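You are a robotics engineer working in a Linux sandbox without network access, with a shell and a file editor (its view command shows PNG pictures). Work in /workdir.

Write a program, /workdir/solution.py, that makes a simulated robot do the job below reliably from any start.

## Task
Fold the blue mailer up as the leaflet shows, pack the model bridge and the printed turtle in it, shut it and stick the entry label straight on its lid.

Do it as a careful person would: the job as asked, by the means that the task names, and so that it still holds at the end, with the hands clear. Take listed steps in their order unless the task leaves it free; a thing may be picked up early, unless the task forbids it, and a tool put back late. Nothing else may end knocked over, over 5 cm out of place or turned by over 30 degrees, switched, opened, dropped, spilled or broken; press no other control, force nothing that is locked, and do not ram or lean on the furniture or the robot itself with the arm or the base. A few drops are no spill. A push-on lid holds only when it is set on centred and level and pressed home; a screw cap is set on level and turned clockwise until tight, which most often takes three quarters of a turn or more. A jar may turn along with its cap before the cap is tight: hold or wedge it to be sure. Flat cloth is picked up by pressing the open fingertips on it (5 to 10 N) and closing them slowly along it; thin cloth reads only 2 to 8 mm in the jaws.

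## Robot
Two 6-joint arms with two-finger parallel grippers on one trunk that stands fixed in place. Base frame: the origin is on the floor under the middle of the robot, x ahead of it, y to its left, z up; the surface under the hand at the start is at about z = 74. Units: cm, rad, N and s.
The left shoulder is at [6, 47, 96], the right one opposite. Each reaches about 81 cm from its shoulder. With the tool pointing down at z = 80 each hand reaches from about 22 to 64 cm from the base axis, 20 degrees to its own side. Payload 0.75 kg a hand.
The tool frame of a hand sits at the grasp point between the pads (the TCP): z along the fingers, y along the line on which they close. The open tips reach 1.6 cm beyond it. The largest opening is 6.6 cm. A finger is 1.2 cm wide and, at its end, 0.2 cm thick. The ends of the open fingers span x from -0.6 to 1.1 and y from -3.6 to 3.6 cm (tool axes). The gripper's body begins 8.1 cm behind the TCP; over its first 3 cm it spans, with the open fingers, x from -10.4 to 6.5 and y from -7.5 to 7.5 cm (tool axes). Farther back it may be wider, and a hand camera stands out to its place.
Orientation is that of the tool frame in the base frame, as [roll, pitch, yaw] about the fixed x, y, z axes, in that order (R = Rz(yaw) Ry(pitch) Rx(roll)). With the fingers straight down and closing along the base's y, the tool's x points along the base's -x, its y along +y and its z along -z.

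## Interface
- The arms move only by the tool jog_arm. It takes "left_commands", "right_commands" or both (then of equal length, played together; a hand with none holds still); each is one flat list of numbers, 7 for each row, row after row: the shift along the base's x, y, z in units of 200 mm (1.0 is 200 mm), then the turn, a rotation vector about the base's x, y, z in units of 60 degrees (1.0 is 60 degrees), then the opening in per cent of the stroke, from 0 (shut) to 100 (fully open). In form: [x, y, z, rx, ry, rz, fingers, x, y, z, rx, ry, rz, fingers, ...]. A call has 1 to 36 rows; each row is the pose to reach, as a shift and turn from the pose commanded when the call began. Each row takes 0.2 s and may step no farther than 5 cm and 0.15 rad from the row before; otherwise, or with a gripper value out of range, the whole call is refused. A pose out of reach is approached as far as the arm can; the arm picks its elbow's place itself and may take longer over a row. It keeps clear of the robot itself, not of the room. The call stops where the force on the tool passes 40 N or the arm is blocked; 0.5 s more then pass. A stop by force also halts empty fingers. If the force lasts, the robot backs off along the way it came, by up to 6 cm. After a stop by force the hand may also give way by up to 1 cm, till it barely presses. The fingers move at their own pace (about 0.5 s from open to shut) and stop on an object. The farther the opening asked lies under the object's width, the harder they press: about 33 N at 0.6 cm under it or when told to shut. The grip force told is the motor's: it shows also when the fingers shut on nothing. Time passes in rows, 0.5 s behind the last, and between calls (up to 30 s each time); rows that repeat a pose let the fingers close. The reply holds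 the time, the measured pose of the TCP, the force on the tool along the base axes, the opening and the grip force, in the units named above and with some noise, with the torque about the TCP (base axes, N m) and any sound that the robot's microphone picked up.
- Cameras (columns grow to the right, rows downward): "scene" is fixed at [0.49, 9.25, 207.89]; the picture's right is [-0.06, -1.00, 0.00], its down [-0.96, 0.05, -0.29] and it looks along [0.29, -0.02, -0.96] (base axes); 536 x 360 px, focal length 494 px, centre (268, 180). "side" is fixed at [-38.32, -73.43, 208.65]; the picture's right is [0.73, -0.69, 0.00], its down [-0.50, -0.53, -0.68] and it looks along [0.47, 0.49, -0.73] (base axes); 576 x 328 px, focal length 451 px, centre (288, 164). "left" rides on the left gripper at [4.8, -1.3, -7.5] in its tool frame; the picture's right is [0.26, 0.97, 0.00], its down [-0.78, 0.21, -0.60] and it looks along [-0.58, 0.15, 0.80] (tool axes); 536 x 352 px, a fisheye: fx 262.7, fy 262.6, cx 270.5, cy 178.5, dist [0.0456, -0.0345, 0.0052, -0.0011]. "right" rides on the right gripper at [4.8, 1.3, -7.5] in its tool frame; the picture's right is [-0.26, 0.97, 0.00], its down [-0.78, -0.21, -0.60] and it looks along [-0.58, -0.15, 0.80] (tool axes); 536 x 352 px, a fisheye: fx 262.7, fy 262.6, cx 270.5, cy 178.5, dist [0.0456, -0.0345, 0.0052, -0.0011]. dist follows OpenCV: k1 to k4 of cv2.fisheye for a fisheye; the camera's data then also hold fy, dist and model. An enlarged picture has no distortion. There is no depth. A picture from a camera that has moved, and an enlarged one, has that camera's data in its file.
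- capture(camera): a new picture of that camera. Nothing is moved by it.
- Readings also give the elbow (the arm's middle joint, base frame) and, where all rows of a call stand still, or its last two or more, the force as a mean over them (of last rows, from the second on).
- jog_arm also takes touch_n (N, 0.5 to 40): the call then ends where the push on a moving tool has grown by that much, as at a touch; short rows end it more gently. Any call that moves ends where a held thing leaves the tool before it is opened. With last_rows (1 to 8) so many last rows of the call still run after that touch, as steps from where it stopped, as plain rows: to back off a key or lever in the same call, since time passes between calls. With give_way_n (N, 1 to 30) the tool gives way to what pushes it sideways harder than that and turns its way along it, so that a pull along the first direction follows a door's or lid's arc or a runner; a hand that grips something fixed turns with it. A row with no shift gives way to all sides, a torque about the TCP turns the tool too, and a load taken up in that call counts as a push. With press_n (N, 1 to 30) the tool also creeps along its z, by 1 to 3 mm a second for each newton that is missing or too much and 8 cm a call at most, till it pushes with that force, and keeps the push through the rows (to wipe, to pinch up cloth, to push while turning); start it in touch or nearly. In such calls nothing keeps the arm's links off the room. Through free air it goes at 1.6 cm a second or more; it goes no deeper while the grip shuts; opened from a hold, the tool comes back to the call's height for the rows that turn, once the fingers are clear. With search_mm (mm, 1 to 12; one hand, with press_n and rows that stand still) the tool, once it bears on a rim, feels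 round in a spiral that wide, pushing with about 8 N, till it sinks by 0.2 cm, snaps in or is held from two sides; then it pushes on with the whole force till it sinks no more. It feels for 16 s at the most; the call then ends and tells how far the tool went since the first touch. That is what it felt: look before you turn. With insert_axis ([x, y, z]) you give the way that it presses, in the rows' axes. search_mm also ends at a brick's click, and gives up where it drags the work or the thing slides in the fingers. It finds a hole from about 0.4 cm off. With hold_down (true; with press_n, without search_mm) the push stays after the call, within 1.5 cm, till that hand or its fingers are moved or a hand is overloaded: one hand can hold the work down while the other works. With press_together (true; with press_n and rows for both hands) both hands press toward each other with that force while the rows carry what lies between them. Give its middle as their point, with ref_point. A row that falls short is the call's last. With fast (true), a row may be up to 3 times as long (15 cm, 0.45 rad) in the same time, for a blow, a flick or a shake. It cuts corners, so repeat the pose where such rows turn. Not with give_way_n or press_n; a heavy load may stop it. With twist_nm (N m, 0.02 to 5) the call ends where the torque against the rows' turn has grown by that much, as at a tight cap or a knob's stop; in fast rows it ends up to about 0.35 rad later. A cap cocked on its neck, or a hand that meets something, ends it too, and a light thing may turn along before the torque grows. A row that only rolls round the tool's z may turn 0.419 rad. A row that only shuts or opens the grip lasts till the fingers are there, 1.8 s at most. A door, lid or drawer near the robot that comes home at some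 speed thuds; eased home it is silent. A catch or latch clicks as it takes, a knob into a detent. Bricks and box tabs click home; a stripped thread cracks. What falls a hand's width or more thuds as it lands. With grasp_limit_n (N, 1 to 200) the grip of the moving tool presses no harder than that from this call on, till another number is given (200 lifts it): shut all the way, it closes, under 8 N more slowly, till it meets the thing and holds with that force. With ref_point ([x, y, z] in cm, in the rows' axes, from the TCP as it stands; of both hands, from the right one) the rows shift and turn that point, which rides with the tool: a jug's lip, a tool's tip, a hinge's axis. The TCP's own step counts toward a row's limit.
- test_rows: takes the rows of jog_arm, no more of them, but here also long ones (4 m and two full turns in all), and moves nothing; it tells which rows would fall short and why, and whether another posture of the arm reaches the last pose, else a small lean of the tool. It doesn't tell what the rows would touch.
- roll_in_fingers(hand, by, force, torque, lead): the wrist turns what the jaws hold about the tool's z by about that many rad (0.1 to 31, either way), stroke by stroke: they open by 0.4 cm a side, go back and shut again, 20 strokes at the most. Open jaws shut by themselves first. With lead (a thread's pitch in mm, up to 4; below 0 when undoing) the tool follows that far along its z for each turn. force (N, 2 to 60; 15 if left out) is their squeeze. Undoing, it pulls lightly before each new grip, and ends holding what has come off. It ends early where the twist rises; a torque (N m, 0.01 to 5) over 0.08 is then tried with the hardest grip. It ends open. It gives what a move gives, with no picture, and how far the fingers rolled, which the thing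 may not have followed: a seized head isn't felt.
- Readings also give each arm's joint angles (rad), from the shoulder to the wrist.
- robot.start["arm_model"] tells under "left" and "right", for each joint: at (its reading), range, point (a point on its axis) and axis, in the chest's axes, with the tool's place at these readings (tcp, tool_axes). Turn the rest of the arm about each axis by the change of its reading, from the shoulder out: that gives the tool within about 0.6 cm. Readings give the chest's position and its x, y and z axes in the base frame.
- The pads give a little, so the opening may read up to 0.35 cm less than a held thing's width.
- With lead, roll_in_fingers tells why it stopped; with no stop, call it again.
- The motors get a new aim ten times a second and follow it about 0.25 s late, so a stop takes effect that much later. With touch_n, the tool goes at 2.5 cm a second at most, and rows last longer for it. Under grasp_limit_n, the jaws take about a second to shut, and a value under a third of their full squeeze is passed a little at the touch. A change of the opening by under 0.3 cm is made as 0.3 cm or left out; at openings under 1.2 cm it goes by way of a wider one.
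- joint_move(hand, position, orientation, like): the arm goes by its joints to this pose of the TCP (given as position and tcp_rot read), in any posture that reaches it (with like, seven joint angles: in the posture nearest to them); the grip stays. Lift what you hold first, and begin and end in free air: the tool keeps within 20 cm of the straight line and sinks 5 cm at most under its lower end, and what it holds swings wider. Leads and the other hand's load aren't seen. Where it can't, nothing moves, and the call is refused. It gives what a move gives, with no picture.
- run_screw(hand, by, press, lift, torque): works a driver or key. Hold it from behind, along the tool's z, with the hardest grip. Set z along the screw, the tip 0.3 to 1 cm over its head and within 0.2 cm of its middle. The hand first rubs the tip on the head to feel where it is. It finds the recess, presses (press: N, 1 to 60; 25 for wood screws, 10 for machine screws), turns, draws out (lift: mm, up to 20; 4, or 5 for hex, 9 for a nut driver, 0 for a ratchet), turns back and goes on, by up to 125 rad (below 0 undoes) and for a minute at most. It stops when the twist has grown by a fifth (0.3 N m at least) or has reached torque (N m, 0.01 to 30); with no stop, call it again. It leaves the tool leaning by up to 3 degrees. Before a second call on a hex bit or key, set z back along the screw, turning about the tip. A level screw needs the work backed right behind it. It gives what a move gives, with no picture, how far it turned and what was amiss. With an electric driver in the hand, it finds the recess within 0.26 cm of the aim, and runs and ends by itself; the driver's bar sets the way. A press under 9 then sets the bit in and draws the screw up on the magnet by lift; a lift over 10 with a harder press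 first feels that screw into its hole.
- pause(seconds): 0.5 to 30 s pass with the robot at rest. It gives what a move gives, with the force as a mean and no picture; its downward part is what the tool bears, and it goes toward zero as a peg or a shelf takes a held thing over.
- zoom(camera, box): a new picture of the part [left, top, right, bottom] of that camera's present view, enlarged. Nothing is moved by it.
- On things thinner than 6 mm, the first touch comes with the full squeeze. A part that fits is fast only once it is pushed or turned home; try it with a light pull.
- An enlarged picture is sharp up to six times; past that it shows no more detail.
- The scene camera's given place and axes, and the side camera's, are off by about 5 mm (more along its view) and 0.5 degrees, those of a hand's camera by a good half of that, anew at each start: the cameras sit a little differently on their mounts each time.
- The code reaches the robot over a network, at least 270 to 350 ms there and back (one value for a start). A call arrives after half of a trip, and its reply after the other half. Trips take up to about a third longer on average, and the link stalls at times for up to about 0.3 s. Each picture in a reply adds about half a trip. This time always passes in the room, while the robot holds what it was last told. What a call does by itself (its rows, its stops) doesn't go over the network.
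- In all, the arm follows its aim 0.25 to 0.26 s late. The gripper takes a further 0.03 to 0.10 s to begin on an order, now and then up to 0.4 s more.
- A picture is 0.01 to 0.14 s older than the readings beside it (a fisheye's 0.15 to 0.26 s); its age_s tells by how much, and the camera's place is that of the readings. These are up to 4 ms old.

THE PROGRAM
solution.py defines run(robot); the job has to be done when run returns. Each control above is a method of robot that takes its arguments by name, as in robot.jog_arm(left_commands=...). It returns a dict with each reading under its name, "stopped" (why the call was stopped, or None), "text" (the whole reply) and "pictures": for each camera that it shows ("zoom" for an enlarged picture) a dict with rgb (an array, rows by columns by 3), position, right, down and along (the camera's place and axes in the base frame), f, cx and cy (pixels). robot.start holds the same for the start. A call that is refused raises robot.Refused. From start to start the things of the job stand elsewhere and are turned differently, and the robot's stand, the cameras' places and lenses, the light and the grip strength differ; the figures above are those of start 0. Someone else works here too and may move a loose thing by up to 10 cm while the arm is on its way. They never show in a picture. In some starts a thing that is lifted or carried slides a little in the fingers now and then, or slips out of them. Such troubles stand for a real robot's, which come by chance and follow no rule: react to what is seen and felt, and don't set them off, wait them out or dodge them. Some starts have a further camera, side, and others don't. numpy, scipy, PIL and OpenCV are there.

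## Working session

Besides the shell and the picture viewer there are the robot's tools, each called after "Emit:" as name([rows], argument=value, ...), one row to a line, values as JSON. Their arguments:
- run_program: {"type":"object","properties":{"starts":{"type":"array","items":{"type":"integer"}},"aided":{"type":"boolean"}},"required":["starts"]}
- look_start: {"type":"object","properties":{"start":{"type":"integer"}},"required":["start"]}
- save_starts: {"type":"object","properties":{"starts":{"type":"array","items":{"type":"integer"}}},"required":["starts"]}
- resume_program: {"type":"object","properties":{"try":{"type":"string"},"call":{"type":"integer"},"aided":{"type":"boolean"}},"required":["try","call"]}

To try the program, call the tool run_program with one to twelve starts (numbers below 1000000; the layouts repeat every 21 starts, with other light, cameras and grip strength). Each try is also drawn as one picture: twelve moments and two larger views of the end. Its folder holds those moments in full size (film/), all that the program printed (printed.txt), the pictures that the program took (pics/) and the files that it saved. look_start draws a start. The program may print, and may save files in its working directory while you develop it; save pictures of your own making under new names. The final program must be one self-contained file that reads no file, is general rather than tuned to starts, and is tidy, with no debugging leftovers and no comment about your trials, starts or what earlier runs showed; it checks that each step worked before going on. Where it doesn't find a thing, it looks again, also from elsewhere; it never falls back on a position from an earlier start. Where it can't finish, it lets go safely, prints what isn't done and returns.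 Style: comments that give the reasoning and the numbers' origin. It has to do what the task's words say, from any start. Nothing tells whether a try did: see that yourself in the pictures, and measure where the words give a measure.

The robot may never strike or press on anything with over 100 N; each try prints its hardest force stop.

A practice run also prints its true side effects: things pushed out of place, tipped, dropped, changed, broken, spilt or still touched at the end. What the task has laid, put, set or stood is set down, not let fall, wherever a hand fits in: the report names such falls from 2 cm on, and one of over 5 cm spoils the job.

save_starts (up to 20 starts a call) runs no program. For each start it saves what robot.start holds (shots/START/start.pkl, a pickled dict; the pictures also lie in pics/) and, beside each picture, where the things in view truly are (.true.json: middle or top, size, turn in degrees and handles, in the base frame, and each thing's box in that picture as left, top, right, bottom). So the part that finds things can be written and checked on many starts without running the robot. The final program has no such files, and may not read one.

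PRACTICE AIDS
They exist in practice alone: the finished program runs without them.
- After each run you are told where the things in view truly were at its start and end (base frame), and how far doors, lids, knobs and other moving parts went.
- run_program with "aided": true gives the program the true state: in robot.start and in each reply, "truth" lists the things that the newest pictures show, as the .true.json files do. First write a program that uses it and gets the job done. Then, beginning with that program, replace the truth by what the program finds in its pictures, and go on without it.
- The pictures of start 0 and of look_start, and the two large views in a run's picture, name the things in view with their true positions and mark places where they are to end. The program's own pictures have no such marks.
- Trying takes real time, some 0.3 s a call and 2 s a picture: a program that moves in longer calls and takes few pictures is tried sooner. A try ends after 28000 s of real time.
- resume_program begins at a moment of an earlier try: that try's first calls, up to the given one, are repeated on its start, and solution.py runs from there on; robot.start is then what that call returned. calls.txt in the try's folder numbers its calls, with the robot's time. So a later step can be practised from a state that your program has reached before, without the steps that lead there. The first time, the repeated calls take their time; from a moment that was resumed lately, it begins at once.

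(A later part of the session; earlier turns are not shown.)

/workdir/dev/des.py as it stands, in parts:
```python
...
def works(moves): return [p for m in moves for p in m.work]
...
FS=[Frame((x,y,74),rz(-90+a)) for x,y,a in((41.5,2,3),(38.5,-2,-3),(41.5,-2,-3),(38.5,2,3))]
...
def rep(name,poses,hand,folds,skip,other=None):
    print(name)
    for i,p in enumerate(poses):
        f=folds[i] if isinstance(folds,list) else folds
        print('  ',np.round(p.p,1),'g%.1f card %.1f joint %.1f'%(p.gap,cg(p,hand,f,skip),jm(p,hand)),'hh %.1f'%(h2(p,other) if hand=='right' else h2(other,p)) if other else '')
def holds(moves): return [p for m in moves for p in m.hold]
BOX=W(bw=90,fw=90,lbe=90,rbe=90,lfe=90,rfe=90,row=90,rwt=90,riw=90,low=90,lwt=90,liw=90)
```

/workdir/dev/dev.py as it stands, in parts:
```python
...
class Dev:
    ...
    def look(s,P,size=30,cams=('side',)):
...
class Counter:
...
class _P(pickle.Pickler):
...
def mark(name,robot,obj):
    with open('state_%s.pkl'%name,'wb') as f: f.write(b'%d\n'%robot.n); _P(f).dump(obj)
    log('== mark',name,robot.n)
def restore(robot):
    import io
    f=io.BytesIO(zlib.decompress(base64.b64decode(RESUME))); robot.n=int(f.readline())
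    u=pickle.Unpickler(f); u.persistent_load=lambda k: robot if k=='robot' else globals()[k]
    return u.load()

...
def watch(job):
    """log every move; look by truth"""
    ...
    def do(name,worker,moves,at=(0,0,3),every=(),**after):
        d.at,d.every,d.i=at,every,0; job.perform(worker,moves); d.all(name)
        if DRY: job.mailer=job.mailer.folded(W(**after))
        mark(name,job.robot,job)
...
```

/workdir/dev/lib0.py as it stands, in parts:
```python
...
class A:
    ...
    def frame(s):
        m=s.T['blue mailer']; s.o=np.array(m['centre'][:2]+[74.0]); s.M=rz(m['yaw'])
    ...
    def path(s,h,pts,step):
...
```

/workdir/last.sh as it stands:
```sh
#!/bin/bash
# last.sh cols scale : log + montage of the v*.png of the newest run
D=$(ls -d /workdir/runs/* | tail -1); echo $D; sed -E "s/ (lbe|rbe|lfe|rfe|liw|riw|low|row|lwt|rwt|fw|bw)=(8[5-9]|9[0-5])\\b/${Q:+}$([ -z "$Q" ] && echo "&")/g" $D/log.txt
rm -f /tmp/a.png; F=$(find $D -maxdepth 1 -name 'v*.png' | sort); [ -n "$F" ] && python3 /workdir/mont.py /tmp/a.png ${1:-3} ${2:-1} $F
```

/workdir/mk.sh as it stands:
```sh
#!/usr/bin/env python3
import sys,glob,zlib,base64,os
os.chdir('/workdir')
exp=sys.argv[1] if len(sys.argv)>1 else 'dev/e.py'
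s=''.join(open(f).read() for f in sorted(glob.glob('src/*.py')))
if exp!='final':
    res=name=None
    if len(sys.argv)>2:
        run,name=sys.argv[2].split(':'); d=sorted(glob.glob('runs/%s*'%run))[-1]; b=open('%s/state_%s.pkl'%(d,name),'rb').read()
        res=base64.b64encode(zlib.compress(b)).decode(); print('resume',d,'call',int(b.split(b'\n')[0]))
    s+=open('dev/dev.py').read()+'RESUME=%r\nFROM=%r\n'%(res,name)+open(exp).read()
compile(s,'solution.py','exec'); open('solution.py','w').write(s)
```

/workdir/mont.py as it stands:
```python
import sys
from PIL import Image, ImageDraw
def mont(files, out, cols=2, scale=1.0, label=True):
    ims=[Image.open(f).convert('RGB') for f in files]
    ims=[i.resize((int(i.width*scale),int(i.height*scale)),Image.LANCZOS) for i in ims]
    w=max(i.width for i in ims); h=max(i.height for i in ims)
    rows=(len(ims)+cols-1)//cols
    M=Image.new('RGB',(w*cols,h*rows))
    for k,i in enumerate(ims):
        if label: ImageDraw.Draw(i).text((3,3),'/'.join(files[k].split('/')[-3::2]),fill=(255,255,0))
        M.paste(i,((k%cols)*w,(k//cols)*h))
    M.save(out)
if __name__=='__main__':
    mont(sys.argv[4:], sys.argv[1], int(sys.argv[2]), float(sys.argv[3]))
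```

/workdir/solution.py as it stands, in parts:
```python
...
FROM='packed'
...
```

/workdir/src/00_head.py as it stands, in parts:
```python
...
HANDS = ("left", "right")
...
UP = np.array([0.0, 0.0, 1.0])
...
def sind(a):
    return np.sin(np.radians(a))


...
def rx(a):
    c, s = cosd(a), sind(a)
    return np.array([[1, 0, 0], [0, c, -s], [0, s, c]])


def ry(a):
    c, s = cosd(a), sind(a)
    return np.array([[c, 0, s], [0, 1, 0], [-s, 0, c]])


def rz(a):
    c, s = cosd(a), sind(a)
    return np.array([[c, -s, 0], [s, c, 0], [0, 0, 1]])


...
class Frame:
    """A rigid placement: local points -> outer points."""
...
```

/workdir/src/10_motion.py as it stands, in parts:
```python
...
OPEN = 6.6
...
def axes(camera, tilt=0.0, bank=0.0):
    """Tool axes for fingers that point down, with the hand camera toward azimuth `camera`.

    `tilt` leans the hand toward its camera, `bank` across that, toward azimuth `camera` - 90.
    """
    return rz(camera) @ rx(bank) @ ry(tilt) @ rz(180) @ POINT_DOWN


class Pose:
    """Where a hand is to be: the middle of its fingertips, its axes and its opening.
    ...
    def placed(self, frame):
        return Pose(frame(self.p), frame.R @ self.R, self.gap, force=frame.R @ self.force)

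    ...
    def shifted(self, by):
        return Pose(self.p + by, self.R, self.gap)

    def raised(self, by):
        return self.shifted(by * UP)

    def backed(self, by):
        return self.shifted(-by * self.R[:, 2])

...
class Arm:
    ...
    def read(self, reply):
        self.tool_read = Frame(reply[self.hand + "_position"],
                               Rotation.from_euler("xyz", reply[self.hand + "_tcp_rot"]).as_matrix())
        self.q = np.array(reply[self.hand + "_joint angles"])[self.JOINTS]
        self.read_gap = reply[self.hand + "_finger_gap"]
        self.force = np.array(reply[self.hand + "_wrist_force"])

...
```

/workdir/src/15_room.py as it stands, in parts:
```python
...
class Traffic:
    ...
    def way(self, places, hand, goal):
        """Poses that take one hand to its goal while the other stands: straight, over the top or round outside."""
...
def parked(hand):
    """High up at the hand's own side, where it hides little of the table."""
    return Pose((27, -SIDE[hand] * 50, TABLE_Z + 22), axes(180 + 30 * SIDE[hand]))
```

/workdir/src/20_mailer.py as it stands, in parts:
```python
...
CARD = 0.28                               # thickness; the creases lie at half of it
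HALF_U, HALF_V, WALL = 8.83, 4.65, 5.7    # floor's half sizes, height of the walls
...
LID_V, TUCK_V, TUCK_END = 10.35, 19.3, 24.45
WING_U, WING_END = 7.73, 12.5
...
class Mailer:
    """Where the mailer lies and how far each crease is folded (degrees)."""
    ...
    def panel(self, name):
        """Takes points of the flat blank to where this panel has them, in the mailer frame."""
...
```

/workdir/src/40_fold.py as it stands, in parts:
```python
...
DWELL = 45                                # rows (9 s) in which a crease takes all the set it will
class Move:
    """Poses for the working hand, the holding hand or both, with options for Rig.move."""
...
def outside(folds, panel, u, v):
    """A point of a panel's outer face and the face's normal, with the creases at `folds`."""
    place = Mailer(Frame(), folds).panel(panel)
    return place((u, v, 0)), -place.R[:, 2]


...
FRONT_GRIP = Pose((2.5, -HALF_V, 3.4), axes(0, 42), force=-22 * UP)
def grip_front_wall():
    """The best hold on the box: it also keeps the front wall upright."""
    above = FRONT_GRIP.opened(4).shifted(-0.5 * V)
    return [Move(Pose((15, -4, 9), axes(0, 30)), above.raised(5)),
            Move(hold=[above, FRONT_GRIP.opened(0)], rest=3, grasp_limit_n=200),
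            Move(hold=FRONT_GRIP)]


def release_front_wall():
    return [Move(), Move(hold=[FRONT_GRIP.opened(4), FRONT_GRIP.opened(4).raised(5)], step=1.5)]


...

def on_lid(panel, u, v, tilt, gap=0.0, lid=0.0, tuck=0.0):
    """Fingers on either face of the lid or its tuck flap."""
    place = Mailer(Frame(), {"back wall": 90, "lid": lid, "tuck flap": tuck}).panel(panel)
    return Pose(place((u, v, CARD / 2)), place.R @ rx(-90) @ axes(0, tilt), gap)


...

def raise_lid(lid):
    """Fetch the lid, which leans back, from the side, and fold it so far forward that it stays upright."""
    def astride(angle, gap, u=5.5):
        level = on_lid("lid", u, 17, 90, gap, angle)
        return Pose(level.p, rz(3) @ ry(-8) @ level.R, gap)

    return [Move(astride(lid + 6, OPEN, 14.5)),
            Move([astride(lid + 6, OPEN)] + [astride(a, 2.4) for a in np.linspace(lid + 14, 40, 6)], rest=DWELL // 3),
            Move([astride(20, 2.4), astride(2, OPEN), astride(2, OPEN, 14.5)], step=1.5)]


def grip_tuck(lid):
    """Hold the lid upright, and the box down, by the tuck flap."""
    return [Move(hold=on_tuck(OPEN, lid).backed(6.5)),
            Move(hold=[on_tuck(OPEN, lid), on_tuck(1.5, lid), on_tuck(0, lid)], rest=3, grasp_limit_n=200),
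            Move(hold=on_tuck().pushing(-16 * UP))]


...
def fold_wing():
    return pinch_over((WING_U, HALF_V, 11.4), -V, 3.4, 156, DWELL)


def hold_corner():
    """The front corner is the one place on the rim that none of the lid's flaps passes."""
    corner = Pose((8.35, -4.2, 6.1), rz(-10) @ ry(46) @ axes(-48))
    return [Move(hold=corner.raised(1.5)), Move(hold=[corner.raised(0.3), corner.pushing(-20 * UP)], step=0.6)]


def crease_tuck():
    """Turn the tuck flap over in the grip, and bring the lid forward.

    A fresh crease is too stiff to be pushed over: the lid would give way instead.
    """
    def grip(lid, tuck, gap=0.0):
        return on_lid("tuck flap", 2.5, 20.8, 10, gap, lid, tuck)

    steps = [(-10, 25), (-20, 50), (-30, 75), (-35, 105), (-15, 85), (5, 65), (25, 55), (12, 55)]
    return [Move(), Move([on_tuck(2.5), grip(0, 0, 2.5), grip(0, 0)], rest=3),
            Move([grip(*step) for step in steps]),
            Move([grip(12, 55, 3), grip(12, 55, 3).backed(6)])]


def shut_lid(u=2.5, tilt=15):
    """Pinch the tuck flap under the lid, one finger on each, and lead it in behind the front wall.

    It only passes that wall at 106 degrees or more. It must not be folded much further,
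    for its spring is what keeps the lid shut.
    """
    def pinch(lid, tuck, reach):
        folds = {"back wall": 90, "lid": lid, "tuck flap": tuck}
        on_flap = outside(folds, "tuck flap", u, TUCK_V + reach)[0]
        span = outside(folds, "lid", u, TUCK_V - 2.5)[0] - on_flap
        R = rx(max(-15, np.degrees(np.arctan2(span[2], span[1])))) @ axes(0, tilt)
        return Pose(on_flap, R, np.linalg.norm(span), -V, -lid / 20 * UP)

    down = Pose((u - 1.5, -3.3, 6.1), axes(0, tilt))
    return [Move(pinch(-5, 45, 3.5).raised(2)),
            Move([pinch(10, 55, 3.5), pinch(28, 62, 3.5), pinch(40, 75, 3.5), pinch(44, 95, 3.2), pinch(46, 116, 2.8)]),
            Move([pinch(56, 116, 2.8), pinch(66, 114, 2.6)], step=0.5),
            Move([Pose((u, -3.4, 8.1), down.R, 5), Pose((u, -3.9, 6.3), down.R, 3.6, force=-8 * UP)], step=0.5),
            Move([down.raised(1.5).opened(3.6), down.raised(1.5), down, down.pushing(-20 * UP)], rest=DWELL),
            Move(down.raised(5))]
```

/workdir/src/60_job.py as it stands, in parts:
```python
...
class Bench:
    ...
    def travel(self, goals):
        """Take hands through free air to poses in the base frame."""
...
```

```bash
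cd /workdir && cat dev/des.py dev/calfit.py dev/calfit2.py dev/util.py dev/lay.py dev/e_chain.py; ls runs | tail -5; cat runs/059*/log.txt
```

```text
# design sandbox: from des import *
import glob,pickle,itertools
for f in sorted(glob.glob('/workdir/src/*.py'))+['/workdir/dev/clear.py']: exec(compile(open(f).read(),f,'exec'))
np.set_printoptions(suppress=True,precision=2,linewidth=200)
S=pickle.load(open('/workdir/shots/12/start.pkl','rb')); ARM={h:Arm(h,S) for h in HANDS}
F0=Frame((41.5,0,74),rz(-90))
PLAT={'platform':hull(_box((-20,18.2),(-70,70),(60,80.5)))}
def W(**k):
    names={''.join(w[0] for w in n.split()):n for n in PANELS}; names['lid']='lid'
    return {names[a]:v for a,v in k.items()}
def H(pose,hand='right',F=F0):
    p=(pose if hand=='right' else pose.mirrored()).placed(F); q=ARM[hand].angles_for(p); return arm_hulls(ARM[hand],q,p.gap),q
def gaps(pose,folds,skip=(),other=None,F=F0,lim=2.5):
    h,q=H(pose,F=F); M={k:v for k,v in mailer_hulls(Mailer(F,folds)).items()}
    L=[x for x in nearest(h,{**M,**PLAT},lim) if not('fing' in x[1] and any(s in x[2] for s in skip))]
    L+=[(round(float(v[2][:,2].min()-74),1),p,'table') for p,v in h.items() if 'fing' not in p]
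    if other is not None: L+=[(d,a,'O'+b) for d,a,b in nearest(h,H(other,'left',F)[0],lim)]
    return sorted(L),q
def pic(items,out='/tmp/a.png',F=F0,px=260):
    from PIL import Image
    I=[draw(F,[(mailer_hulls(Mailer(F,f)),(60,100,230)),(H(r,F=F)[0],(40,180,60))]+([(H(l,'left',F)[0],(230,60,60))] if l else []),px=px) for r,l,f in items]
    I+=[I[0]*0]*(len(I)%2); Image.fromarray(np.vstack([np.hstack(I[i:i+2]) for i in range(0,len(I),2)])).save(out)
def search(fn,grid,top=6):
    out=[]
    for g in itertools.product(*grid):
        try: r=[gaps(*a) for a in fn(*g)]
        except OutOfReach: continue
        out.append((min(x[0][0] for x in r),g,round(min(x[1][4] for x in r),2),round(max(abs(x[1][5]) for x in r),2)))
    for o in sorted(out,reverse=True)[:top]: print(*o)
def hh(work,hold):
    """gap between a right worker pose and a (mirrored) holder pose"""
    h=hold.mirrored(); return hand_shape('left',round(h.gap)).gap(hand_shape('right',round(work.gap)),h.tool.inv()@work.tool)
def works(moves): return [p for m in moves for p in m.work]
PL=Shape([PLATFORM])
def okay(poses,hand,F):
    try: return all(clearance(ARM[hand],ARM[hand].angles_for((p if hand=='right' else p.mirrored()).placed(F)),p.gap,PL)>.8 for p in poses)
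    except OutOfReach: return False
def region(work,hold,yaw=-90,xs=range(46,27,-3),ys=range(15,-16,-3)):
    return [''.join('#' if okay(hold,'left',F) and okay(work,'right',F) else '.' for y in ys for F in [Frame((x,y,74),rz(yaw))]) for x in xs]
def regions(**k):
    R={n:region(*v) for n,v in k.items()}; print('   '+' '.join(n.ljust(11) for n in R))
    for i,x in enumerate(range(46,27,-3)): print(x,*[r[i] for r in R.values()])
# ---- fast optimiser
from functools import lru_cache
@lru_cache(maxsize=None)
def card(folds,skip=()):
    M=Mailer(Frame(),dict(folds)); return Shape([np.r_[M.corners(n,0),M.corners(n,CARD)] for n in PANELS if not any(s in n for s in skip)])
@lru_cache(maxsize=None)
def body(hand):
    y=1.3*SIDE[hand]; return np.vstack([block((-3.3,2.8),(-7.5,7.5),(-10.3,-7.7)),block((3,6.5),(y-2,y+2),(-10.5,-6.8)),block((-11.6,-3),(-2.3,2.3),(-13.8,-9.2)),block((-3.5,3.5),(-3.5,3.5),(-23,-10)),block((-3.05,3.05),(-3.5,3.5),(-4.5,-7.5))])
def M_(p,hand): return p if hand=='right' else p.mirrored()
def cg(p,hand,folds,skip=()):
    """clearance of a pose (own-side convention) from card and table"""
    p=M_(p,hand); return min(card(tuple(folds.items()),tuple(skip)).gap(hand_shape(hand,round(p.gap*2)/2),p.tool),p.tool(body(hand))[:,2].min())
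def h2(r,l):
    l=l.mirrored(); return hand_shape('left',round(l.gap)).gap(hand_shape('right',round(r.gap)),l.tool.inv()@r.tool)
FS=[Frame((x,y,74),rz(-90+a)) for x,y,a in((41.5,2,3),(38.5,-2,-3),(41.5,-2,-3),(38.5,2,3))]
def jm(p,hand,Fs=FS):
    """joint margin in 0.1 rad, or cm of reach / platform"""
    A=ARM[hand]; m=9
    for F in Fs:
        T=M_(p,hand).placed(F).tool; far=A.upper+A.fore-.7-np.linalg.norm(T.p-A.reach*T.R[:,2]-A.shoulder)
        if far<=0: return far-1
        q=A.inverse(T); m=min(m,far,10*(q[4]-.15),10*(q-A.range[:,0]-.1).min(),10*(A.range[:,1]-q-.1).min(),PL.distance(np.r_[T(hand_shape(hand,3).points[::3])])-.7)
    return m
def opt(fn,bounds,n=900,seed=0,cap=2.,x0=None):
    """fn(**params) -> dict of margins; maximise the smallest"""
    rng=np.random.default_rng(seed); K=list(bounds); B=np.array([bounds[k] for k in K],float); pop=[]
    def ev(x):
        r=fn(**dict(zip(K,x))); v=np.minimum(np.array(list(r.values()),float),cap); return (-np.log(np.exp(-4*v).sum())/4,tuple(x),r)
    if x0: pop.append(ev(np.array([x0[k] for k in K],float)))
    for i in range(n):
        if i<n//5: x=rng.uniform(B[:,0],B[:,1])
        else:
            top=np.array([p[1] for p in pop[:max(3,int(20*(1-i/n)))]]); a,b,c=top[rng.integers(len(top),size=3)]
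            x=np.clip(a+.6*(b-c)+rng.normal(size=len(K))*(B[:,1]-B[:,0])*.08*(1.1-i/n),B[:,0],B[:,1])
        pop.append(ev(x)); pop.sort(key=lambda p:-p[0]); del pop[30:]
    s,x,r=pop[0]; print(' '.join('%s=%.1f'%kv for kv in zip(K,x)),'|',' '.join('%s %.1f'%kv for kv in r.items()),flush=True); return dict(zip(K,x))
def opts(fn,bounds,n=900,seeds=4,**k):
    import multiprocessing as mp
    P=[mp.Process(target=opt,args=(fn,bounds,n,s),kwargs=k) for s in range(seeds)]; [p.start() for p in P]; [p.join() for p in P]
def rep(name,poses,hand,folds,skip,other=None):
    print(name)
    for i,p in enumerate(poses):
        f=folds[i] if isinstance(folds,list) else folds
        print('  ',np.round(p.p,1),'g%.1f card %.1f joint %.1f'%(p.gap,cg(p,hand,f,skip),jm(p,hand)),'hh %.1f'%(h2(p,other) if hand=='right' else h2(other,p)) if other else '')
def holds(moves): return [p for m in moves for p in m.hold]
BOX=W(bw=90,fw=90,lbe=90,rbe=90,lfe=90,rfe=90,row=90,rwt=90,riw=90,low=90,lwt=90,liw=90)
import sys,pickle,glob; sys.path.insert(0,'/workdir/dev')
from util import *
from kin import *
from scipy.optimize import least_squares
np.set_printoptions(suppress=True,precision=2,linewidth=220)
segs=[((1.5,-10.33),(8.3,-10.33)),((10.5,-9.92),(12.5,-8.68)),((12.7,-8.3),(12.7,-5.5)),((13,-4.75),(14.3,-4.75)),((15.2,-4.32),(20.5,-4.06)),((20.7,-3.8),(20.7,-1.3)),((20.7,1.3),(20.7,3.8)),((20.5,4.06),(15.2,4.32)),((14.3,4.75),(13,4.75)),((12.7,5.5),(12.7,8.3)),((12.5,8.68),(10.5,9.92)),((12.5,14.6),(12.5,16.8)),((12.2,17.1),(8.2,18.49)),((7.25,19.7),(7.2,22.3)),((5,24.45),(0.2,24.45))]
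P=[];N=[];ID=[]
for i,(a,b) in enumerate(segs):
    a,b=np.array(a),np.array(b); d=b-a; L=np.linalg.norm(d); n=np.array([d[1],-d[0]])/L
    for p in np.linspace(a,b,int(L/.35)+2):
        for s in(1,-1): P.append([p[0]*s,p[1],.28]); N.append([n[0]*s,n[1],0]); ID.append(i)
P=np.array(P);N=np.array(N);ID=np.array(ID)
def edges(c,B,Pw,Nw,w):
    uv=proj(c,Pw); t=proj(c,Pw+.05*np.cross(Nw,[0,0,1]))-uv; t/=np.linalg.norm(t,axis=1)[:,None]; n=np.c_[t[:,1],-t[:,0]]; n*=np.sign(((proj(c,Pw+.05*Nw)-uv)*n).sum(1))[:,None]
    s=np.arange(-w-4,w+8.1,1.); X=(uv[:,None]+s[None,:,None]*n[:,None]-.5).astype(np.float32)
    v=cv2.remap(B,X[...,0],X[...,1],cv2.INTER_LINEAR,borderValue=0)
    out=[]
    for i in range(len(uv)):
        k=[j for j in range(4,len(s)-8) if v[i,j]>.08>=v[i,j+1] and v[i,j-3]>.14 and v[i,j+1:j+8].min()<-.1]
        if k:
            j=min(k,key=lambda j:abs(s[j])); out.append((i,s[j]+(v[i,j]-.08)/(v[i,j]-v[i,j+1])))
    i=np.array([o[0] for o in out],int); d=np.array([o[1] for o in out])
    return i,uv[i]+d[:,None]*n[i],n[i]
def moved(c,x,p,R):
    D=R@Rot.from_rotvec(np.radians(x[3:])).as_matrix()@R.T
    return {**c,'position':p+D@(c['position']-p)+R@x[:3],**{k:D@c[k] for k in('right','down','along')}}
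if __name__=='__main__':
  res={}
  for st in(10,12,19):
    T,pics=pickle.load(open(f'/workdir/runs/007_start{st}/pics.pkl','rb')); m_,log=pickle.load(open(f'/workdir/runs/007_start{st}/log.pkl','rb'))
    T=truth(st); m=T['blue mailer']; d=np.array(T['blue mailer right inner wall']['handles'][0])-T['blue mailer left inner wall']['handles'][0] if 'blue mailer right inner wall' in T else [np.cos(np.radians(m['yaw'])),np.sin(np.radians(m['yaw']))]; M=rod([0,0,1],np.arctan2(d[1],d[0]))
    Pw=P@M.T+[*m['centre'][:2],74]; Nw=N@M.T; x0={'left':np.zeros(6),'right':np.zeros(6)}
    for h,i,c in pics:
        r=log[i][2]; p=np.array(r[h+'_position']); R=Rot.from_euler('xyz',r[h+'_tcp_rot']).as_matrix()
        f=cv2.GaussianBlur(c['rgb'].astype(np.float32),(0,0),.7); B=(f[...,2]-f[...,0])/(f.sum(2)+30)
        x=x0[h].copy()
        for w in(40,25,12,6,3):
            k,uv,n=edges(moved(c,x,p,R),B,Pw,Nw,w)
            if len(k)<10: break
            o=least_squares(lambda x:np.r_[((proj(moved(c,x,p,R),Pw[k])-uv)*n).sum(1),x[:3]*w/3,x[3:]*w/20],x,loss='soft_l1',f_scale=w/6); x=o.x
        sd=np.sqrt(np.diag(np.linalg.inv(o.jac.T@o.jac)))
        if len(k)>90 and sd[:3].max()<.09:
            x0[h]=x; res.setdefault((st,h),[]).append((x,p,R,np.array(r[h+'_joint angles'])[J6],{a:b for a,b in c.items() if a!='rgb'},k,uv,n,Pw,Nw,r,log[i][0][h],log[i][1][h],m_[h]))
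  pickle.dump(res,open('/tmp/cal.pkl','wb'))
  for key,v in res.items():
    X=np.array([a[0] for a in v]); print(key,len(v),'mean',X.mean(0),'sd',X.std(0))
  for a in res[10,'right']: print(a[0],'world',a[2]@a[0][:3],a[2]@a[0][3:],a[3])
from calfit import *
res=pickle.load(open('/tmp/cal.pkl','rb'))
def grav(k,q):
    # gravity moment per joint from rough link masses (kg) at rough centres
    R=np.eye(3); t=np.zeros(3); A=[];Pp=[];Rs=[]
    for a,p,d in zip(k.ax,k.pt,q-k.at):
        A.append(R@a); Pp.append(R@p+t); r=rod(a,d); t=t+R@(p-r@p); R=R@r
    x=R@k.tcp+t; Rt=R@k.R0
    ms=[(1,.8,Pp[1]*.3+Pp[2]*.7),(2,.8,(Pp[2]+Pp[3])/2),(3,.32,(Pp[3]+Pp[4])/2),(4,.41,Pp[4]+Rt@[0,0,4.7]),(5,.7,Pp[4]+Rt@[-.8,0,11.5])]
    return np.array([sum(m*np.cross(c-Pp[j],[0,0,-.0981])@A[j] for l,m,c in ms if l>=j) for j in range(6)])
for key,v in res.items():
    k=Kin(v[0][-1]); Q=[k.ik(a[1],a[2],a[3]) for a in v]; G=[grav(k,q) for q in Q]
    for mode in('off','flex','lash'):
        def f(z):
            out=[]
            for a,q,g in zip(v,Q,G):
                dq=np.radians(z[:6])
                if mode!='off': dq=dq+np.radians(np.r_[0,z[12:16],0]*g)
                if mode=='lash': dq=dq+np.radians(np.r_[0,0,0,z[16:19]]*np.tanh(g/np.array([1,1,1,.05,.05,.01])))
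                p,R,_=k.fk(q+dq); p=p+R@z[6:9]; R=R@Rot.from_rotvec(np.radians(z[9:12])).as_matrix()
                x=np.r_[a[2].T@(p-a[1]),np.degrees(Rot.from_matrix(a[2].T@R).as_rotvec())]
                out.append((x-a[0])/[.05,.05,.05,.2,.2,.2])
            return np.r_[np.ravel(out),z[:6]/3,z[6:12]/.3,z[12:]/1]
        o=least_squares(f,np.zeros(19),loss='soft_l1'); r=o.fun[:-19].reshape(-1,6)*[.05,.05,.05,.2,.2,.2]
        print(key,mode,'dq',o.x[:6],'mount',o.x[6:12],o.x[12:] if mode!='off' else '','res',r.std(0))
import json, numpy as np, cv2, glob, pickle
from PIL import Image
def load(png):
    d=json.load(open(png.replace('.png','.json')))
    d={k:(np.array(v,float) if isinstance(v,list) else v) for k,v in d.items()}
    d['rgb']=np.array(Image.open(png).convert('RGB')); return d
def proj(c,P):
    d=np.asarray(P,float)-c['position']; x=d@c['right']; y=d@c['down']; z=d@c['along']
    if c.get('model')=='fisheye':
        r=np.hypot(x,y); th=np.arctan2(r,z); k=c['dist']; td=th*(1+k[0]*th**2+k[1]*th**4+k[2]*th**6+k[3]*th**8); s=td/np.maximum(r,1e-9)
        return np.stack([c['cx']+c['f']*x*s,c['cy']+c['fy']*y*s],-1)
    return np.stack([c['cx']+c['f']*x/z,c['cy']+c['f']*y/z],-1)
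def truth(s):
    T={}
    for f in glob.glob(f'/workdir/shots/{s}/pics/*.true.json'):
        d=json.load(open(f))
        if isinstance(d,dict): d=d.get('things',d)
        for t in d: T[t['name']]=t
    return T
import sys; sys.path.insert(0,'/workdir/dev')
from des import *
import util
from PIL import Image
ims=[]
for st in range(20):
    S=pickle.load(open(f'/workdir/shots/{st}/start.pkl','rb')); c=S['pictures']['scene']
    k=3.2; xs=np.arange(88,10,-1/k); ys=np.arange(55,-55,-1/k); X,Y=np.meshgrid(xs,ys,indexing='ij')
    d=np.stack([X,Y,0*X+74],-1)-c['position']; z=d@c['along']
    im=cv2.remap(c['rgb'],(c['cx']+c['f']*(d@c['right'])/z).astype('f'),(c['cy']+c['f']*(d@c['down'])/z).astype('f'),cv2.INTER_LINEAR)
    M=Mailer(F0)
    for n in PANELS:
        P=M.corners(n); cv2.polylines(im,[np.c_[(55-P[:,1])*k,(88-P[:,0])*k].astype(np.int32)],True,(255,0,255),1)
    cv2.putText(im,str(st),(3,20),0,.7,(255,255,0),2); ims.append(im)
Image.fromarray(np.vstack([np.hstack(ims[i:i+5]) for i in range(0,20,5)])).save('/tmp/a.png')
def run(robot):
    robot=Counter(robot); job=restore(robot)
    if isinstance(job,Rig):
        rig=job; job=Bench.__new__(Bench); job.robot=robot; job.rig=rig; job.things={'feeder':block((58,72),(-28,-14),(74,81.6))}; job.table_edge=29; job.mailer=Mailer(Frame((36.7,1.5,74),rz(-88)),W(llw=24))
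    d=watch(job); d.all(); A=lambda n: job.mailer.folds[n]
    names='wing back front grip be fe lift rise roll'.split(); todo=names[names.index(FROM)+1:]
    if 'back' in todo: d.do('back','left',raise_back_wall(),(-3,4,3),(8,9,10,11),bw=88,lid=-50,fw=16,lbe=-48,rbe=-48)
    if 'front' in todo:
        G=Frame((41,0,74),rz(-90)); job.drag({'left':(-17,0),'right':(17,0)},G); d.all('dragged')
        if DRY: job.mailer.frame=G
        d.do('front','left',raise_front_wall(),(0,-2,3),(2,),fw=70)
        if A('front wall')<55: return
    if 'grip' in todo: d.do('grip','right',grip_front_wall(),fw=90)
    if 'be' in todo: d.do('be','right',fold_back_ear(),(8,0,3),(1,),rbe=90)
    if 'fe' in todo: d.do('fe','right',fold_front_ear(),(8,0,3),(1,),rfe=90)
    if min(A('right back ear'),A('right front ear'))<70: return
    if 'lift' in todo: d.do('lift','right',lift_side(),(11,0,3),(2,),riw=22)
    if A('right inner wall')+A('right wall top')<12: return
    if 'rise' in todo: d.do('rise','right',raise_side(),(11,0,3),(1,),row=48)
    d.do('roll','right',roll_side(),(11,0,3),(2,3,4),row=90,rwt=90,riw=90)
    d.look(job.mailer.frame((8,0,2)),24,('right',))
055_start12
056_start12
057_start12
058_start12
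059_start12
  S  [35.2, -0.1, 74.1] -90.0 0 bw=90 fw=90 lbe=89 lfe=89 liw=85 llw=24 low=90 lwt=94 l=-54 rbe=89 rfe=89 riw=85 row=90 rwt=94
  S c1 [35.3, 0.0, 74.1] -90.0 0 bw=90 fw=90 lbe=89 lfe=89 liw=85 llw=24 low=90 lwt=94 l=-54 rbe=89 rfe=89 riw=85 row=90 rwt=94
== mark c1 269
l [-1.5  4.6 16.3] err [-0.1  0.2  0.1] F [-5 -6  0] g0.2
  Z 1 [35.3, 0.0, 74.2] -89.0 0 bw=91 fw=90 llw=24 l=-2 rbe=89 rfe=89 riw=85 row=90 rwt=94
  S gl [35.3, 0.1, 74.1] -89.0 0 bw=91 fw=90 lbe=89 lfe=89 liw=85 llw=24 low=90 lwt=94 l=-3 rbe=89 rfe=89 riw=85 row=90 rwt=94 tf=2
== mark gl 277
r [ 5.   4.2 10.5] err [-0.2 -0.1  0.1] F [ 5 -7  0] g2.2
  Z 1 [35.2, 0.1, 74.1] -90.0 0 bw=91 fw=90 llw=24 l=-4 rbe=89 rfe=89 riw=86 rlw=154 row=90 rwt=94 tf=3
  S rw [34.3, 0.5, 74.1] -85.0 0 bw=91 fw=90 lbe=89 lfe=89 liw=85 llw=24 low=90 lwt=94 l=-19 rbe=89 rfe=89 riw=86 rlw=92 row=90 rwt=94
== mark rw 286
  S gr [31.6, 5.2, 74.2] -83.0 0 bw=91 fw=90 lbe=89 lfe=89 liw=85 llw=24 low=90 lwt=94 l=-16 rbe=89 rfe=89 riw=86 rlw=92 row=90 rwt=94 tf=15
== mark gr 292
l [-5.   4.2 10.5] err [-1.2  0.9 -0.4] F [-11  -3  -1] g2.2
  Z 1 [30.4, 3.4, 74.4] -79.0 2 bw=91 lfe=89 liw=85 llw=26 low=90 lwt=94 l=-29 rbe=89 rlw=92 rwt=94 tf=22
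  S lw [29.2, 3.8, 74.1] -81.0 0 bw=91 fw=90 lbe=89 lfe=89 liw=85 llw=28 low=90 lwt=94 l=-34 rbe=89 rfe=89 riw=86 rlw=92 row=90 rwt=94 tf=30
== mark lw 300
```

View /workdir/start0/pics/000_scene.png

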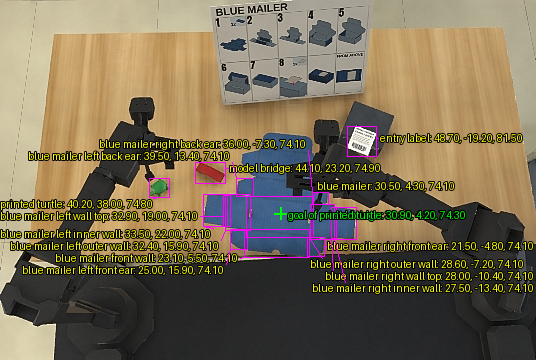

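```bash
cd /workdir
python3 - <<'E'
import re
s=open('src/40_fold.py').read()
a=s.index('def raise_lid'); b=s.index('def grip_tuck')
s=s[:a]+'''def raise_lid(lid):
    """Fetch the lid, which leans back, from the side, and fold it so far forward that it stays upright."""
    def push(angle, u=5.5, force=0.0):
        point, normal = outside({"back wall": 90, "lid": angle}, "lid", u, 18.3)
        roll = min(angle, -5)                 # the wrist rolls no farther
        R = rz(3) @ ry(-8) @ on_lid("lid", u, 0, 90, lid=roll).R
        return Pose(point + sind(angle - roll) * normal, R, OPEN, normal, -force * normal)

    return [Move(push(lid - 16, 14.5)),
            Move([push(lid - 16)] + [push(a, force=3) for a in np.linspace(lid, 40, 7)], rest=DWELL // 3),
            Move([push(20), push(0), push(-18), push(-18, 14.5)], step=1.5)]


'''+s[b:]
open('src/40_fold.py','w').write(s)
E
./mk.sh dev/e.py 058:packed && OMP_NUM_THREADS=1 python3 dev/dry.py 12 35 0 -89
```

```text
resume runs/058_start12 call 259
dry ok 107 s
```

Emit:
resume_program(try="058_start12", call=259, aided=true)

```text
start 12: the program ran to its end; ended at 631 s after 48 calls; force stops 0; side effects: cp box flap is still touched; picture: runs/060_start12/film.png
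truly, at the start (base frame, cm): blue mailer middle [38.9, 7.0, 74.1], turned -106.0 degrees; model bridge middle [53.2, 34.7, 74.9], turned 105.0 degrees; blue mailer inside top [39.3, 6.9, 74.3], turned -106.0 degrees; printed turtle middle [43.7, 44.1, 74.8], turned 39.0 degrees; entry label middle [61.0, -20.6, 81.5], turned -99.0 degrees; blue mailer left inner wall middle [43.9, 24.3, 74.1], turned to -0.0 degrees (shut 90.0, open 0.0); blue mailer left wall top middle [43.1, 21.3, 74.1], turned to -0.0 degrees (shut 90.0, open 0.0); blue mailer left front ear middle [34.8, 19.1, 74.1], turned to -0.0 degrees (shut 90.0, open 0.0); blue mailer right front ear middle [28.9, -1.0, 74.1], turned to -0.0 degrees (shut 90.0, open 0.0); blue mailer left outer wall middle [42.2, 18.2, 74.1], turned to -0.0 degrees (shut 90.0, open 0.0); blue mailer right outer wall middle [35.6, -4.2, 74.1], turned to -0.0 degrees (shut 90.0, open 0.0); blue mailer right wall top middle [34.7, -7.3, 74.1], turned to -0.0 degrees (shut 90.0, open 0.0); blue mailer right inner wall middle [33.9, -10.3, 74.1], turned to -0.0 degrees (shut 90.0, open 0.0); blue mailer front wall middle [31.7, 9.1, 74.1], turned to 0.0 degrees (shut 90.0, open 0.0); blue mailer right back ear middle [43.0, -5.1, 74.1], turned to 0.0 degrees (shut 90.0, open 0.0); blue mailer left back ear middle [48.9, 15.0, 74.1], turned to 0.0 degrees (shut 90.0, open 0.0)
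truly, at the end (base frame, cm): blue mailer middle [28.6, 0.9, 74.2], turned -88.0 degrees; model bridge middle [31.6, 3.3, 75.2], turned 92.0 degrees; blue mailer inside top [29.0, 0.9, 74.3], turned -88.0 degrees; printed turtle middle [30.5, -3.2, 75.2], turned 2.0 degrees; entry label middle [61.0, -20.6, 81.5], turned -99.0 degrees; blue mailer tuck flap middle [33.0, 1.1, 91.3], turned to -0.6 degrees (shut 90.0, open 0.0); blue mailer lid middle [33.1, 1.1, 84.3], turned to 1.4 degrees (shut 90.0, open 0.0); blue mailer left lid wing middle [30.8, 8.6, 84.3], turned to 93.0 degrees (shut 90.0, open 0.0); blue mailer right lid wing middle [32.9, -8.6, 84.3], turned to 18.4 degrees (shut 90.0, open 0.0); blue mailer left wall top middle [28.2, 9.4, 79.8], turned to 94.0 degrees (shut 90.0, open 0.0); blue mailer right wall top middle [28.9, -7.6, 79.8], turned to 94.1 degrees (shut 90.0, open 0.0); blue mailer back wall middle [33.2, 1.1, 77.0], turned to 89.9 degrees (shut 90.0, open 0.0); blue mailer left back ear middle [30.8, 9.5, 76.9], turned to 89.4 degrees (shut 90.0, open 0.0); blue mailer left outer wall middle [28.2, 9.8, 77.0], turned to 89.5 degrees (shut 90.0, open 0.0); blue mailer left inner wall middle [28.2, 9.1, 77.0], turned to 85.3 degrees (shut 90.0, open 0.0); blue mailer right back ear middle [31.6, -7.5, 76.9], turned to 89.4 degrees (shut 90.0, open 0.0)
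truly, parts that move: blue mailer left inner wall turns from 90 (shut) to 0 (open) degrees: -0 at the start, -0 to 85.3 on the way, 85.3 at the end; blue mailer left wall top turns from 90 (shut) to 0 (open) degrees: -0 at the start, -0 to 94 on the way, 94 at the end; blue mailer left front ear turns from 90 (shut) to 0 (open) degrees: -0 at the start, -0 to 89.4 on the way, 89.4 at the end; blue mailer right front ear turns from 90 (shut) to 0 (open) degrees: -0 at the start, -0 to 90 on the way, 89.4 at the end; blue mailer left outer wall turns from 90 (shut) to 0 (open) degrees: -0 at the start, -0 to 89.5 on the way, 89.5 at the end; blue mailer right outer wall turns from 90 (shut) to 0 (open) degrees: -0 at the start, -0 to 90.4 on the way, 89.5 at the end; blue mailer right wall top turns from 90 (shut) to 0 (open) degrees: -0 at the start, -0 to 94.2 on the way, 94.1 at the end; blue mailer right inner wall turns from 90 (shut) to 0 (open) degrees: -0 at the start, -0 to 85.4 on the way, 85.2 at the end
```

```bash
cd /workdir && Q=1 ./last.sh 2 1
```

```text
/workdir/runs/060_start12
  S  [35.2, -0.1, 74.1] -90.0 0 llw=24 l=-54
  S c1 [35.2, -0.1, 74.2] -90.0 0 llw=24 l=-54
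== mark c1 269
l [-5.6 -3.1 12.8] err [ 0.1 -0.2 -0.1] F [0 1 3] g6.6
  Z 1 [35.2, 0.0, 74.2] -89.0 1 llw=22 l=36
  S up [35.1, 0.4, 74.2] -86.0 0 llw=24 l=6
== mark up 277
  S gl [35.1, 0.4, 74.1] -86.0 0 llw=24
== mark gl 283
r [ 5.   4.2 10.5] err [ 2.7  2.4 -0.2] F [16 -5  3] g2.1
  Z 1 [32.3, 2.4, 77.1] -86.0 41 llw=24 l=31 rlw=36 tf=9
  S rw [28.7, 1.1, 74.1] -89.0 0 llw=24 rlw=18
== mark rw 293
  S gr [28.6, 1.0, 74.2] -88.0 0 llw=24 l=2 rlw=18
== mark gr 299
l [-5.   4.2 10.5] err [ 0.1 -0.2 -0. ] F [-4 -4  1] g2.2
  Z 1 [28.6, 0.9, 74.2] -88.0 0 llw=156 rlw=18
  S lw [28.6, 0.9, 74.2] -88.0 0 llw=93 rlw=18
== mark lw 307
```

```bash
cd /workdir && ls runs/059_start12 | head -20; grep -n "def grip_tuck" -A14 runs/059_start12/solution.py 2>/dev/null; git status 2>/dev/null | head -3
```

```text
calls.txt
film
film.png
log.txt
pics
printed.txt
solution.py
state_c1.pkl
state_gl.pkl
state_gr.pkl
state_lw.pkl
state_rw.pkl
787:def grip_tuck(lid):
788-    """Hold the lid upright by its tuck flap; if it leans back, fetch it from the side with open fingers."""
789-    way = [on_tuck(6, lid).backed(6.5), on_tuck(6, lid)]
790-    if lid < -15:
791-        way = [on_lid("lid", u, 17, 85, OPEN, lid + 6) for u in (14.5, 5.5)]
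792-        way += [on_lid("lid", 5.5, 17, 80, 2, a) for a in (lid + 12, lid / 2, 0, 14, 0)] + [on_lid("lid", 4, 20, 60, 5)]
793-    return [Move(hold=way[0]),
794-            Move(hold=way[1:] + [on_tuck(2), on_tuck()], rest=3, grasp_limit_n=200),
795-            Move(hold=on_tuck().pushing(-16 * UP))]
796-
797-
798-def release_tuck():
799-    return [Move(), Move(hold=[on_tuck(3), on_tuck(3).backed(7)], step=1.5)]
800-
801-
```

```bash
cd /workdir && cp -r src /tmp/src_060
python3 - <<'E'
s=open('src/40_fold.py').read()
a=s.index('def on_lid'); b=s.index('def hold_corner'); c=s.index('def crease_tuck'); e=s.index('def shut_lid')
s=s[:a]+'''def fold_wing(lid):
    """Push a wing round from the side, while the lid still leans back and is clear of the holding hand.

    The lid gives by some 20 degrees until the crease yields, and then comes to bear on the other finger.
    """
    crease = Frame((WING_U, HALF_V, WALL + CARD / 2), rx(lid))

    def push(angle, force=0.0):
        turn = rz(-angle)
        point = turn @ (3.7, CARD / 2, 4.2)
        return Pose(point, axes(0, 70), (0.65 - point[1]) * (angle > 50), -V,
                    turn @ V * -force * [1, angle < 90, 1]).placed(crease)

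    return [Move(push(-28).shifted(3.5 * U)),
            Move([push(-28)] + [push(a, 4) for a in (*range(0, 121, 20), 135, 148, 156)], step=0.8, rest=DWELL),
            Move([push(a) for a in (140, 115, 90, 70)] + [push(70).shifted(3 * U)], step=1.5)]


def crease_tuck(lid):
    """Turn the tuck flap over in the grip; pushed, its fresh crease would hold and the lid give way."""
    def grip(tuck, gap=0.0, u=3.5):
        place = Mailer(Frame(), {"back wall": 90, "lid": lid, "tuck flap": tuck}).panel("tuck flap")
        return Pose(place((u, 20.4, CARD / 2)), place.R @ rx(-90) @ axes(180, -60), gap)

    return [Move(grip(0, 5, 9.5)),
            Move([grip(0, 5), grip(0, 1.5), grip(0)], rest=3, grasp_limit_n=200),
            Move([grip(a) for a in range(15, 121, 15)]),
            Move([grip(90), grip(60), grip(55, 3), grip(55, 3).backed(7)])]


'''+s[b:c]+s[e:]
s=s.replace('''def shut_lid(u=2.5, tilt=15):''','''def shut_lid(start, u=2.5, tilt=15):''')
s=s.replace('''    down = Pose((u - 1.5''','''    def fetch(lid):
        ridge = outside({"back wall": 90, "lid": lid}, "lid", u, TUCK_V)[0]
        return Pose(ridge - 2 * UP, axes(0, tilt), OPEN, V)

    down = Pose((u - 1.5''')
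s=s.replace('''    return [Move(pinch(-5, 45, 3.5).raised(2)),
''','''    return [Move(fetch(start).shifted((0, 2, 8.5))),
            Move([fetch(start).shifted(2 * V)] + [fetch(a) for a in np.linspace(start, -5, 5)]),
''')
open('src/40_fold.py','w').write(s)
E
cat > dev/e.py <<'E'
def run(robot):
    robot=Counter(robot); job=restore(robot)
    d=watch(job); d.all(); A=lambda n: job.mailer.folds[n]
    names='packed lw tuck rw corner shut'.split(); todo=names[names.index(FROM)+1:]
    L=(0,8,10)
    if 'lw' in todo:
        d.do('g1','left',grip_front_wall()); d.do('lw','left',fold_wing(A('lid'))+release_front_wall()[1:],(-6,8,9),(1,),llw=94)
    if 'tuck' in todo:
        d.do('g2','right',grip_front_wall()); d.do('tuck','right',crease_tuck(A('lid')),L,(1,2),tf=55)
    if 'rw' in todo:
        d.do('rw','right',fold_wing(A('lid'))+release_front_wall()[1:],(6,8,9),(1,),rlw=94); d.look(job.mailer.frame((0,0,8)),35)
    if min(A('left lid wing'),A('right lid wing'))<80: return
    if 'corner' in todo: d.do('corner','right',hold_corner(),L,(1,))
    d.do('shut','right',shut_lid(A('lid')),(0,0,9),(1,2,3,4,5)); d.look(job.mailer.frame((0,0,5)),35)
    job.travel({h:parked(h) for h in HANDS}); d.all(); mark('closed',robot,job)
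E
cat > /tmp/t.py <<'E'
import sys; sys.path.insert(0,'/workdir/dev')
from des import *
import des
des.FS[:]=[Frame((x,y,74),rz(-90+a)) for x,y,a in((36.5,2,3),(33.5,-2,-3),(36.5,-2,-3),(33.5,2,3))]
B={**BOX,'lid':-54}
rep('wing',works(fold_wing(-54))[::2],'right',B,('lid',),FRONT_GRIP)
rep('tuck',works(crease_tuck(-54))[::2],'right',B,('tuck',),FRONT_GRIP)
rep('shut',works(shut_lid(-54)),'right',B,('tuck','lid'),holds(hold_corner())[-1])
E
OMP_NUM_THREADS=1 python3 /tmp/t.py; ./mk.sh dev/e.py 058:packed && OMP_NUM_THREADS=1 python3 dev/dry.py 12 35 0 -89
```

```text
wing
   [14.4  9.1  6.8] g-0.0 card 1.2 joint 1.0 hh 16.5
   [11.4  8.1  8.2] g0.0 card 2.6 joint 1.4 hh 14.0
   [10.7  6.7 10.1] g0.0 card 3.3 joint 2.1 hh 12.5
   [8.5 7.2 9.5] g4.3 card 2.7 joint 1.6 hh 10.4
   [6.  7.3 9.4] g3.9 card 1.8 joint 1.3 hh 8.8
   [4.7 7.6 8.9] g2.7 card 1.1 joint 1.0 hh 8.5
   [5.  7.5 9.1] g3.1 card 1.1 joint 1.1 hh 8.6
   [7.9 7.2 9.5] g4.4 card 2.6 joint 1.6 hh 10.0
   [12.1  7.2  9.4] g4.1 card 3.4 joint 1.9 hh 12.9
tuck
   [ 9.5 12.8 11.7] g5.0 card 2.4 joint -0.2 hh 12.2
   [ 3.5 12.8 11.7] g1.5 card 0.6 joint -1.1 hh 8.6
   [ 3.5 12.6 12. ] g0.0 card 0.5 joint 0.1 hh 8.8
   [ 3.5 12.1 12.2] g0.0 card 0.4 joint 2.6 hh 8.5
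   [ 3.5 11.5 12.1] g0.0 card 0.4 joint 4.0 hh 7.7
   [ 3.5 11.  11.8] g0.0 card 0.3 joint 4.2 hh 6.7
   [ 3.5 11.2 12. ] g0.0 card 0.4 joint 4.3 hh 7.2
   [ 3.5 11.9 12.2] g3.0 card 1.2 joint 3.2 hh 7.3
shut
   [ 2.5 10.7 17.5] g6.6 card 11.4 joint -2.2 hh 7.6
   [ 2.5 10.7  9. ] g6.6 card 3.0 joint 0.5 hh 4.9
   [2.5 8.7 9. ] g6.6 card 2.7 joint 1.8 hh 3.9
   [ 2.5  7.4 10.4] g6.6 card 4.4 joint 2.4 hh 4.4
   [ 2.5  5.9 11.6] g6.6 card 5.4 joint 3.0 hh 4.8
   [ 2.5  4.1 12.3] g6.6 card 6.2 joint 3.7 hh 5.2
   [ 2.5  2.3 12.7] g6.6 card 6.6 joint 4.2 hh 5.5
   [ 2.5  2.6 15.6] g5.5 card 8.7 joint 1.3 hh 6.8
   [ 2.5 -0.5 13.2] g5.3 card 6.3 joint 3.4 hh 5.2
   [ 2.5 -1.9 11.1] g5.0 card 4.9 joint 4.5 hh 5.5
   [ 2.5 -1.8 10.3] g4.1 card 3.9 joint 5.4 hh 4.1
   [ 2.5 -1.3  9.9] g3.1 card 3.4 joint 4.5 hh 3.6
   [ 2.5 -2.   8.8] g3.1 card 2.0 joint 3.9 hh 3.2
   [ 2.5 -2.4  7.7] g3.0 card 0.8 joint 3.1 hh 3.0
   [ 2.5 -3.4  8.1] g5.0 card 1.9 joint 4.9 hh 3.4
   [ 2.5 -3.9  6.3] g3.6 card 0.9 joint 4.7 hh 2.3
   [ 1.  -3.3  7.6] g3.6 card 1.5 joint 4.4 hh 2.3
   [ 1.  -3.3  7.6] g0.0 card 1.5 joint 4.4 hh 2.3
   [ 1.  -3.3  6.1] g0.0 card 1.0 joint 4.1 hh 1.6
   [ 1.  -3.3  6.1] g0.0 card 1.0 joint 4.1 hh 1.6
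   [ 1.  -3.3 11.1] g0.0 card 5.1 joint 4.9 hh 4.4
resume runs/058_start12 call 259
line 1056 d.do('g1','left',grip_front_wall | left rail/table 1.1@12/13
line 1056 d.do('g1','left',grip_front_wall | left rail/table 1.1@0/24
line 1060 d.do('rw','right',fold_wing(A('l | right rail/table 1.1@28/29
line 1060 d.do('rw','right',fold_wing(A('l | right rail/table 1.1@0/24
dry ok 108 s
```

```bash
cd /workdir && sed -i 's/axes(180, -60), gap)/axes(180, -68), gap)/; s/Move(fetch(start).shifted((0, 2, 8.5)))/Move(fetch(start).shifted((7, 2, 5.5)))/; s/Move(\[fetch(start).shifted(2 \* V)\]/Move([fetch(start).shifted((0, 2, z)) for z in (5.5, 0)]/; s/push(-28)/push(-24)/g' src/40_fold.py && OMP_NUM_THREADS=1 python3 /tmp/t.py | sed -n '11,14p;20,23p'; ./mk.sh dev/e.py 058:packed && OMP_NUM_THREADS=1 python3 dev/dry.py 12 35 0 -89
```

```text
tuck
   [ 9.5 12.8 11.7] g5.0 card 2.4 joint 0.6 hh 12.2
   [ 3.5 12.8 11.7] g1.5 card 0.6 joint -0.4 hh 8.5
   [ 3.5 12.6 12. ] g0.0 card 0.4 joint 0.7 hh 8.6
shut
   [ 9.5 10.7 14.5] g6.6 card 8.4 joint 3.7 hh 11.8
   [ 2.5 10.7 14.5] g6.6 card 8.4 joint -1.5 hh 7.4
   [ 2.5 10.7  9. ] g6.6 card 3.0 joint 0.5 hh 4.9
resume runs/058_start12 call 259
dry ok 108 s
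```

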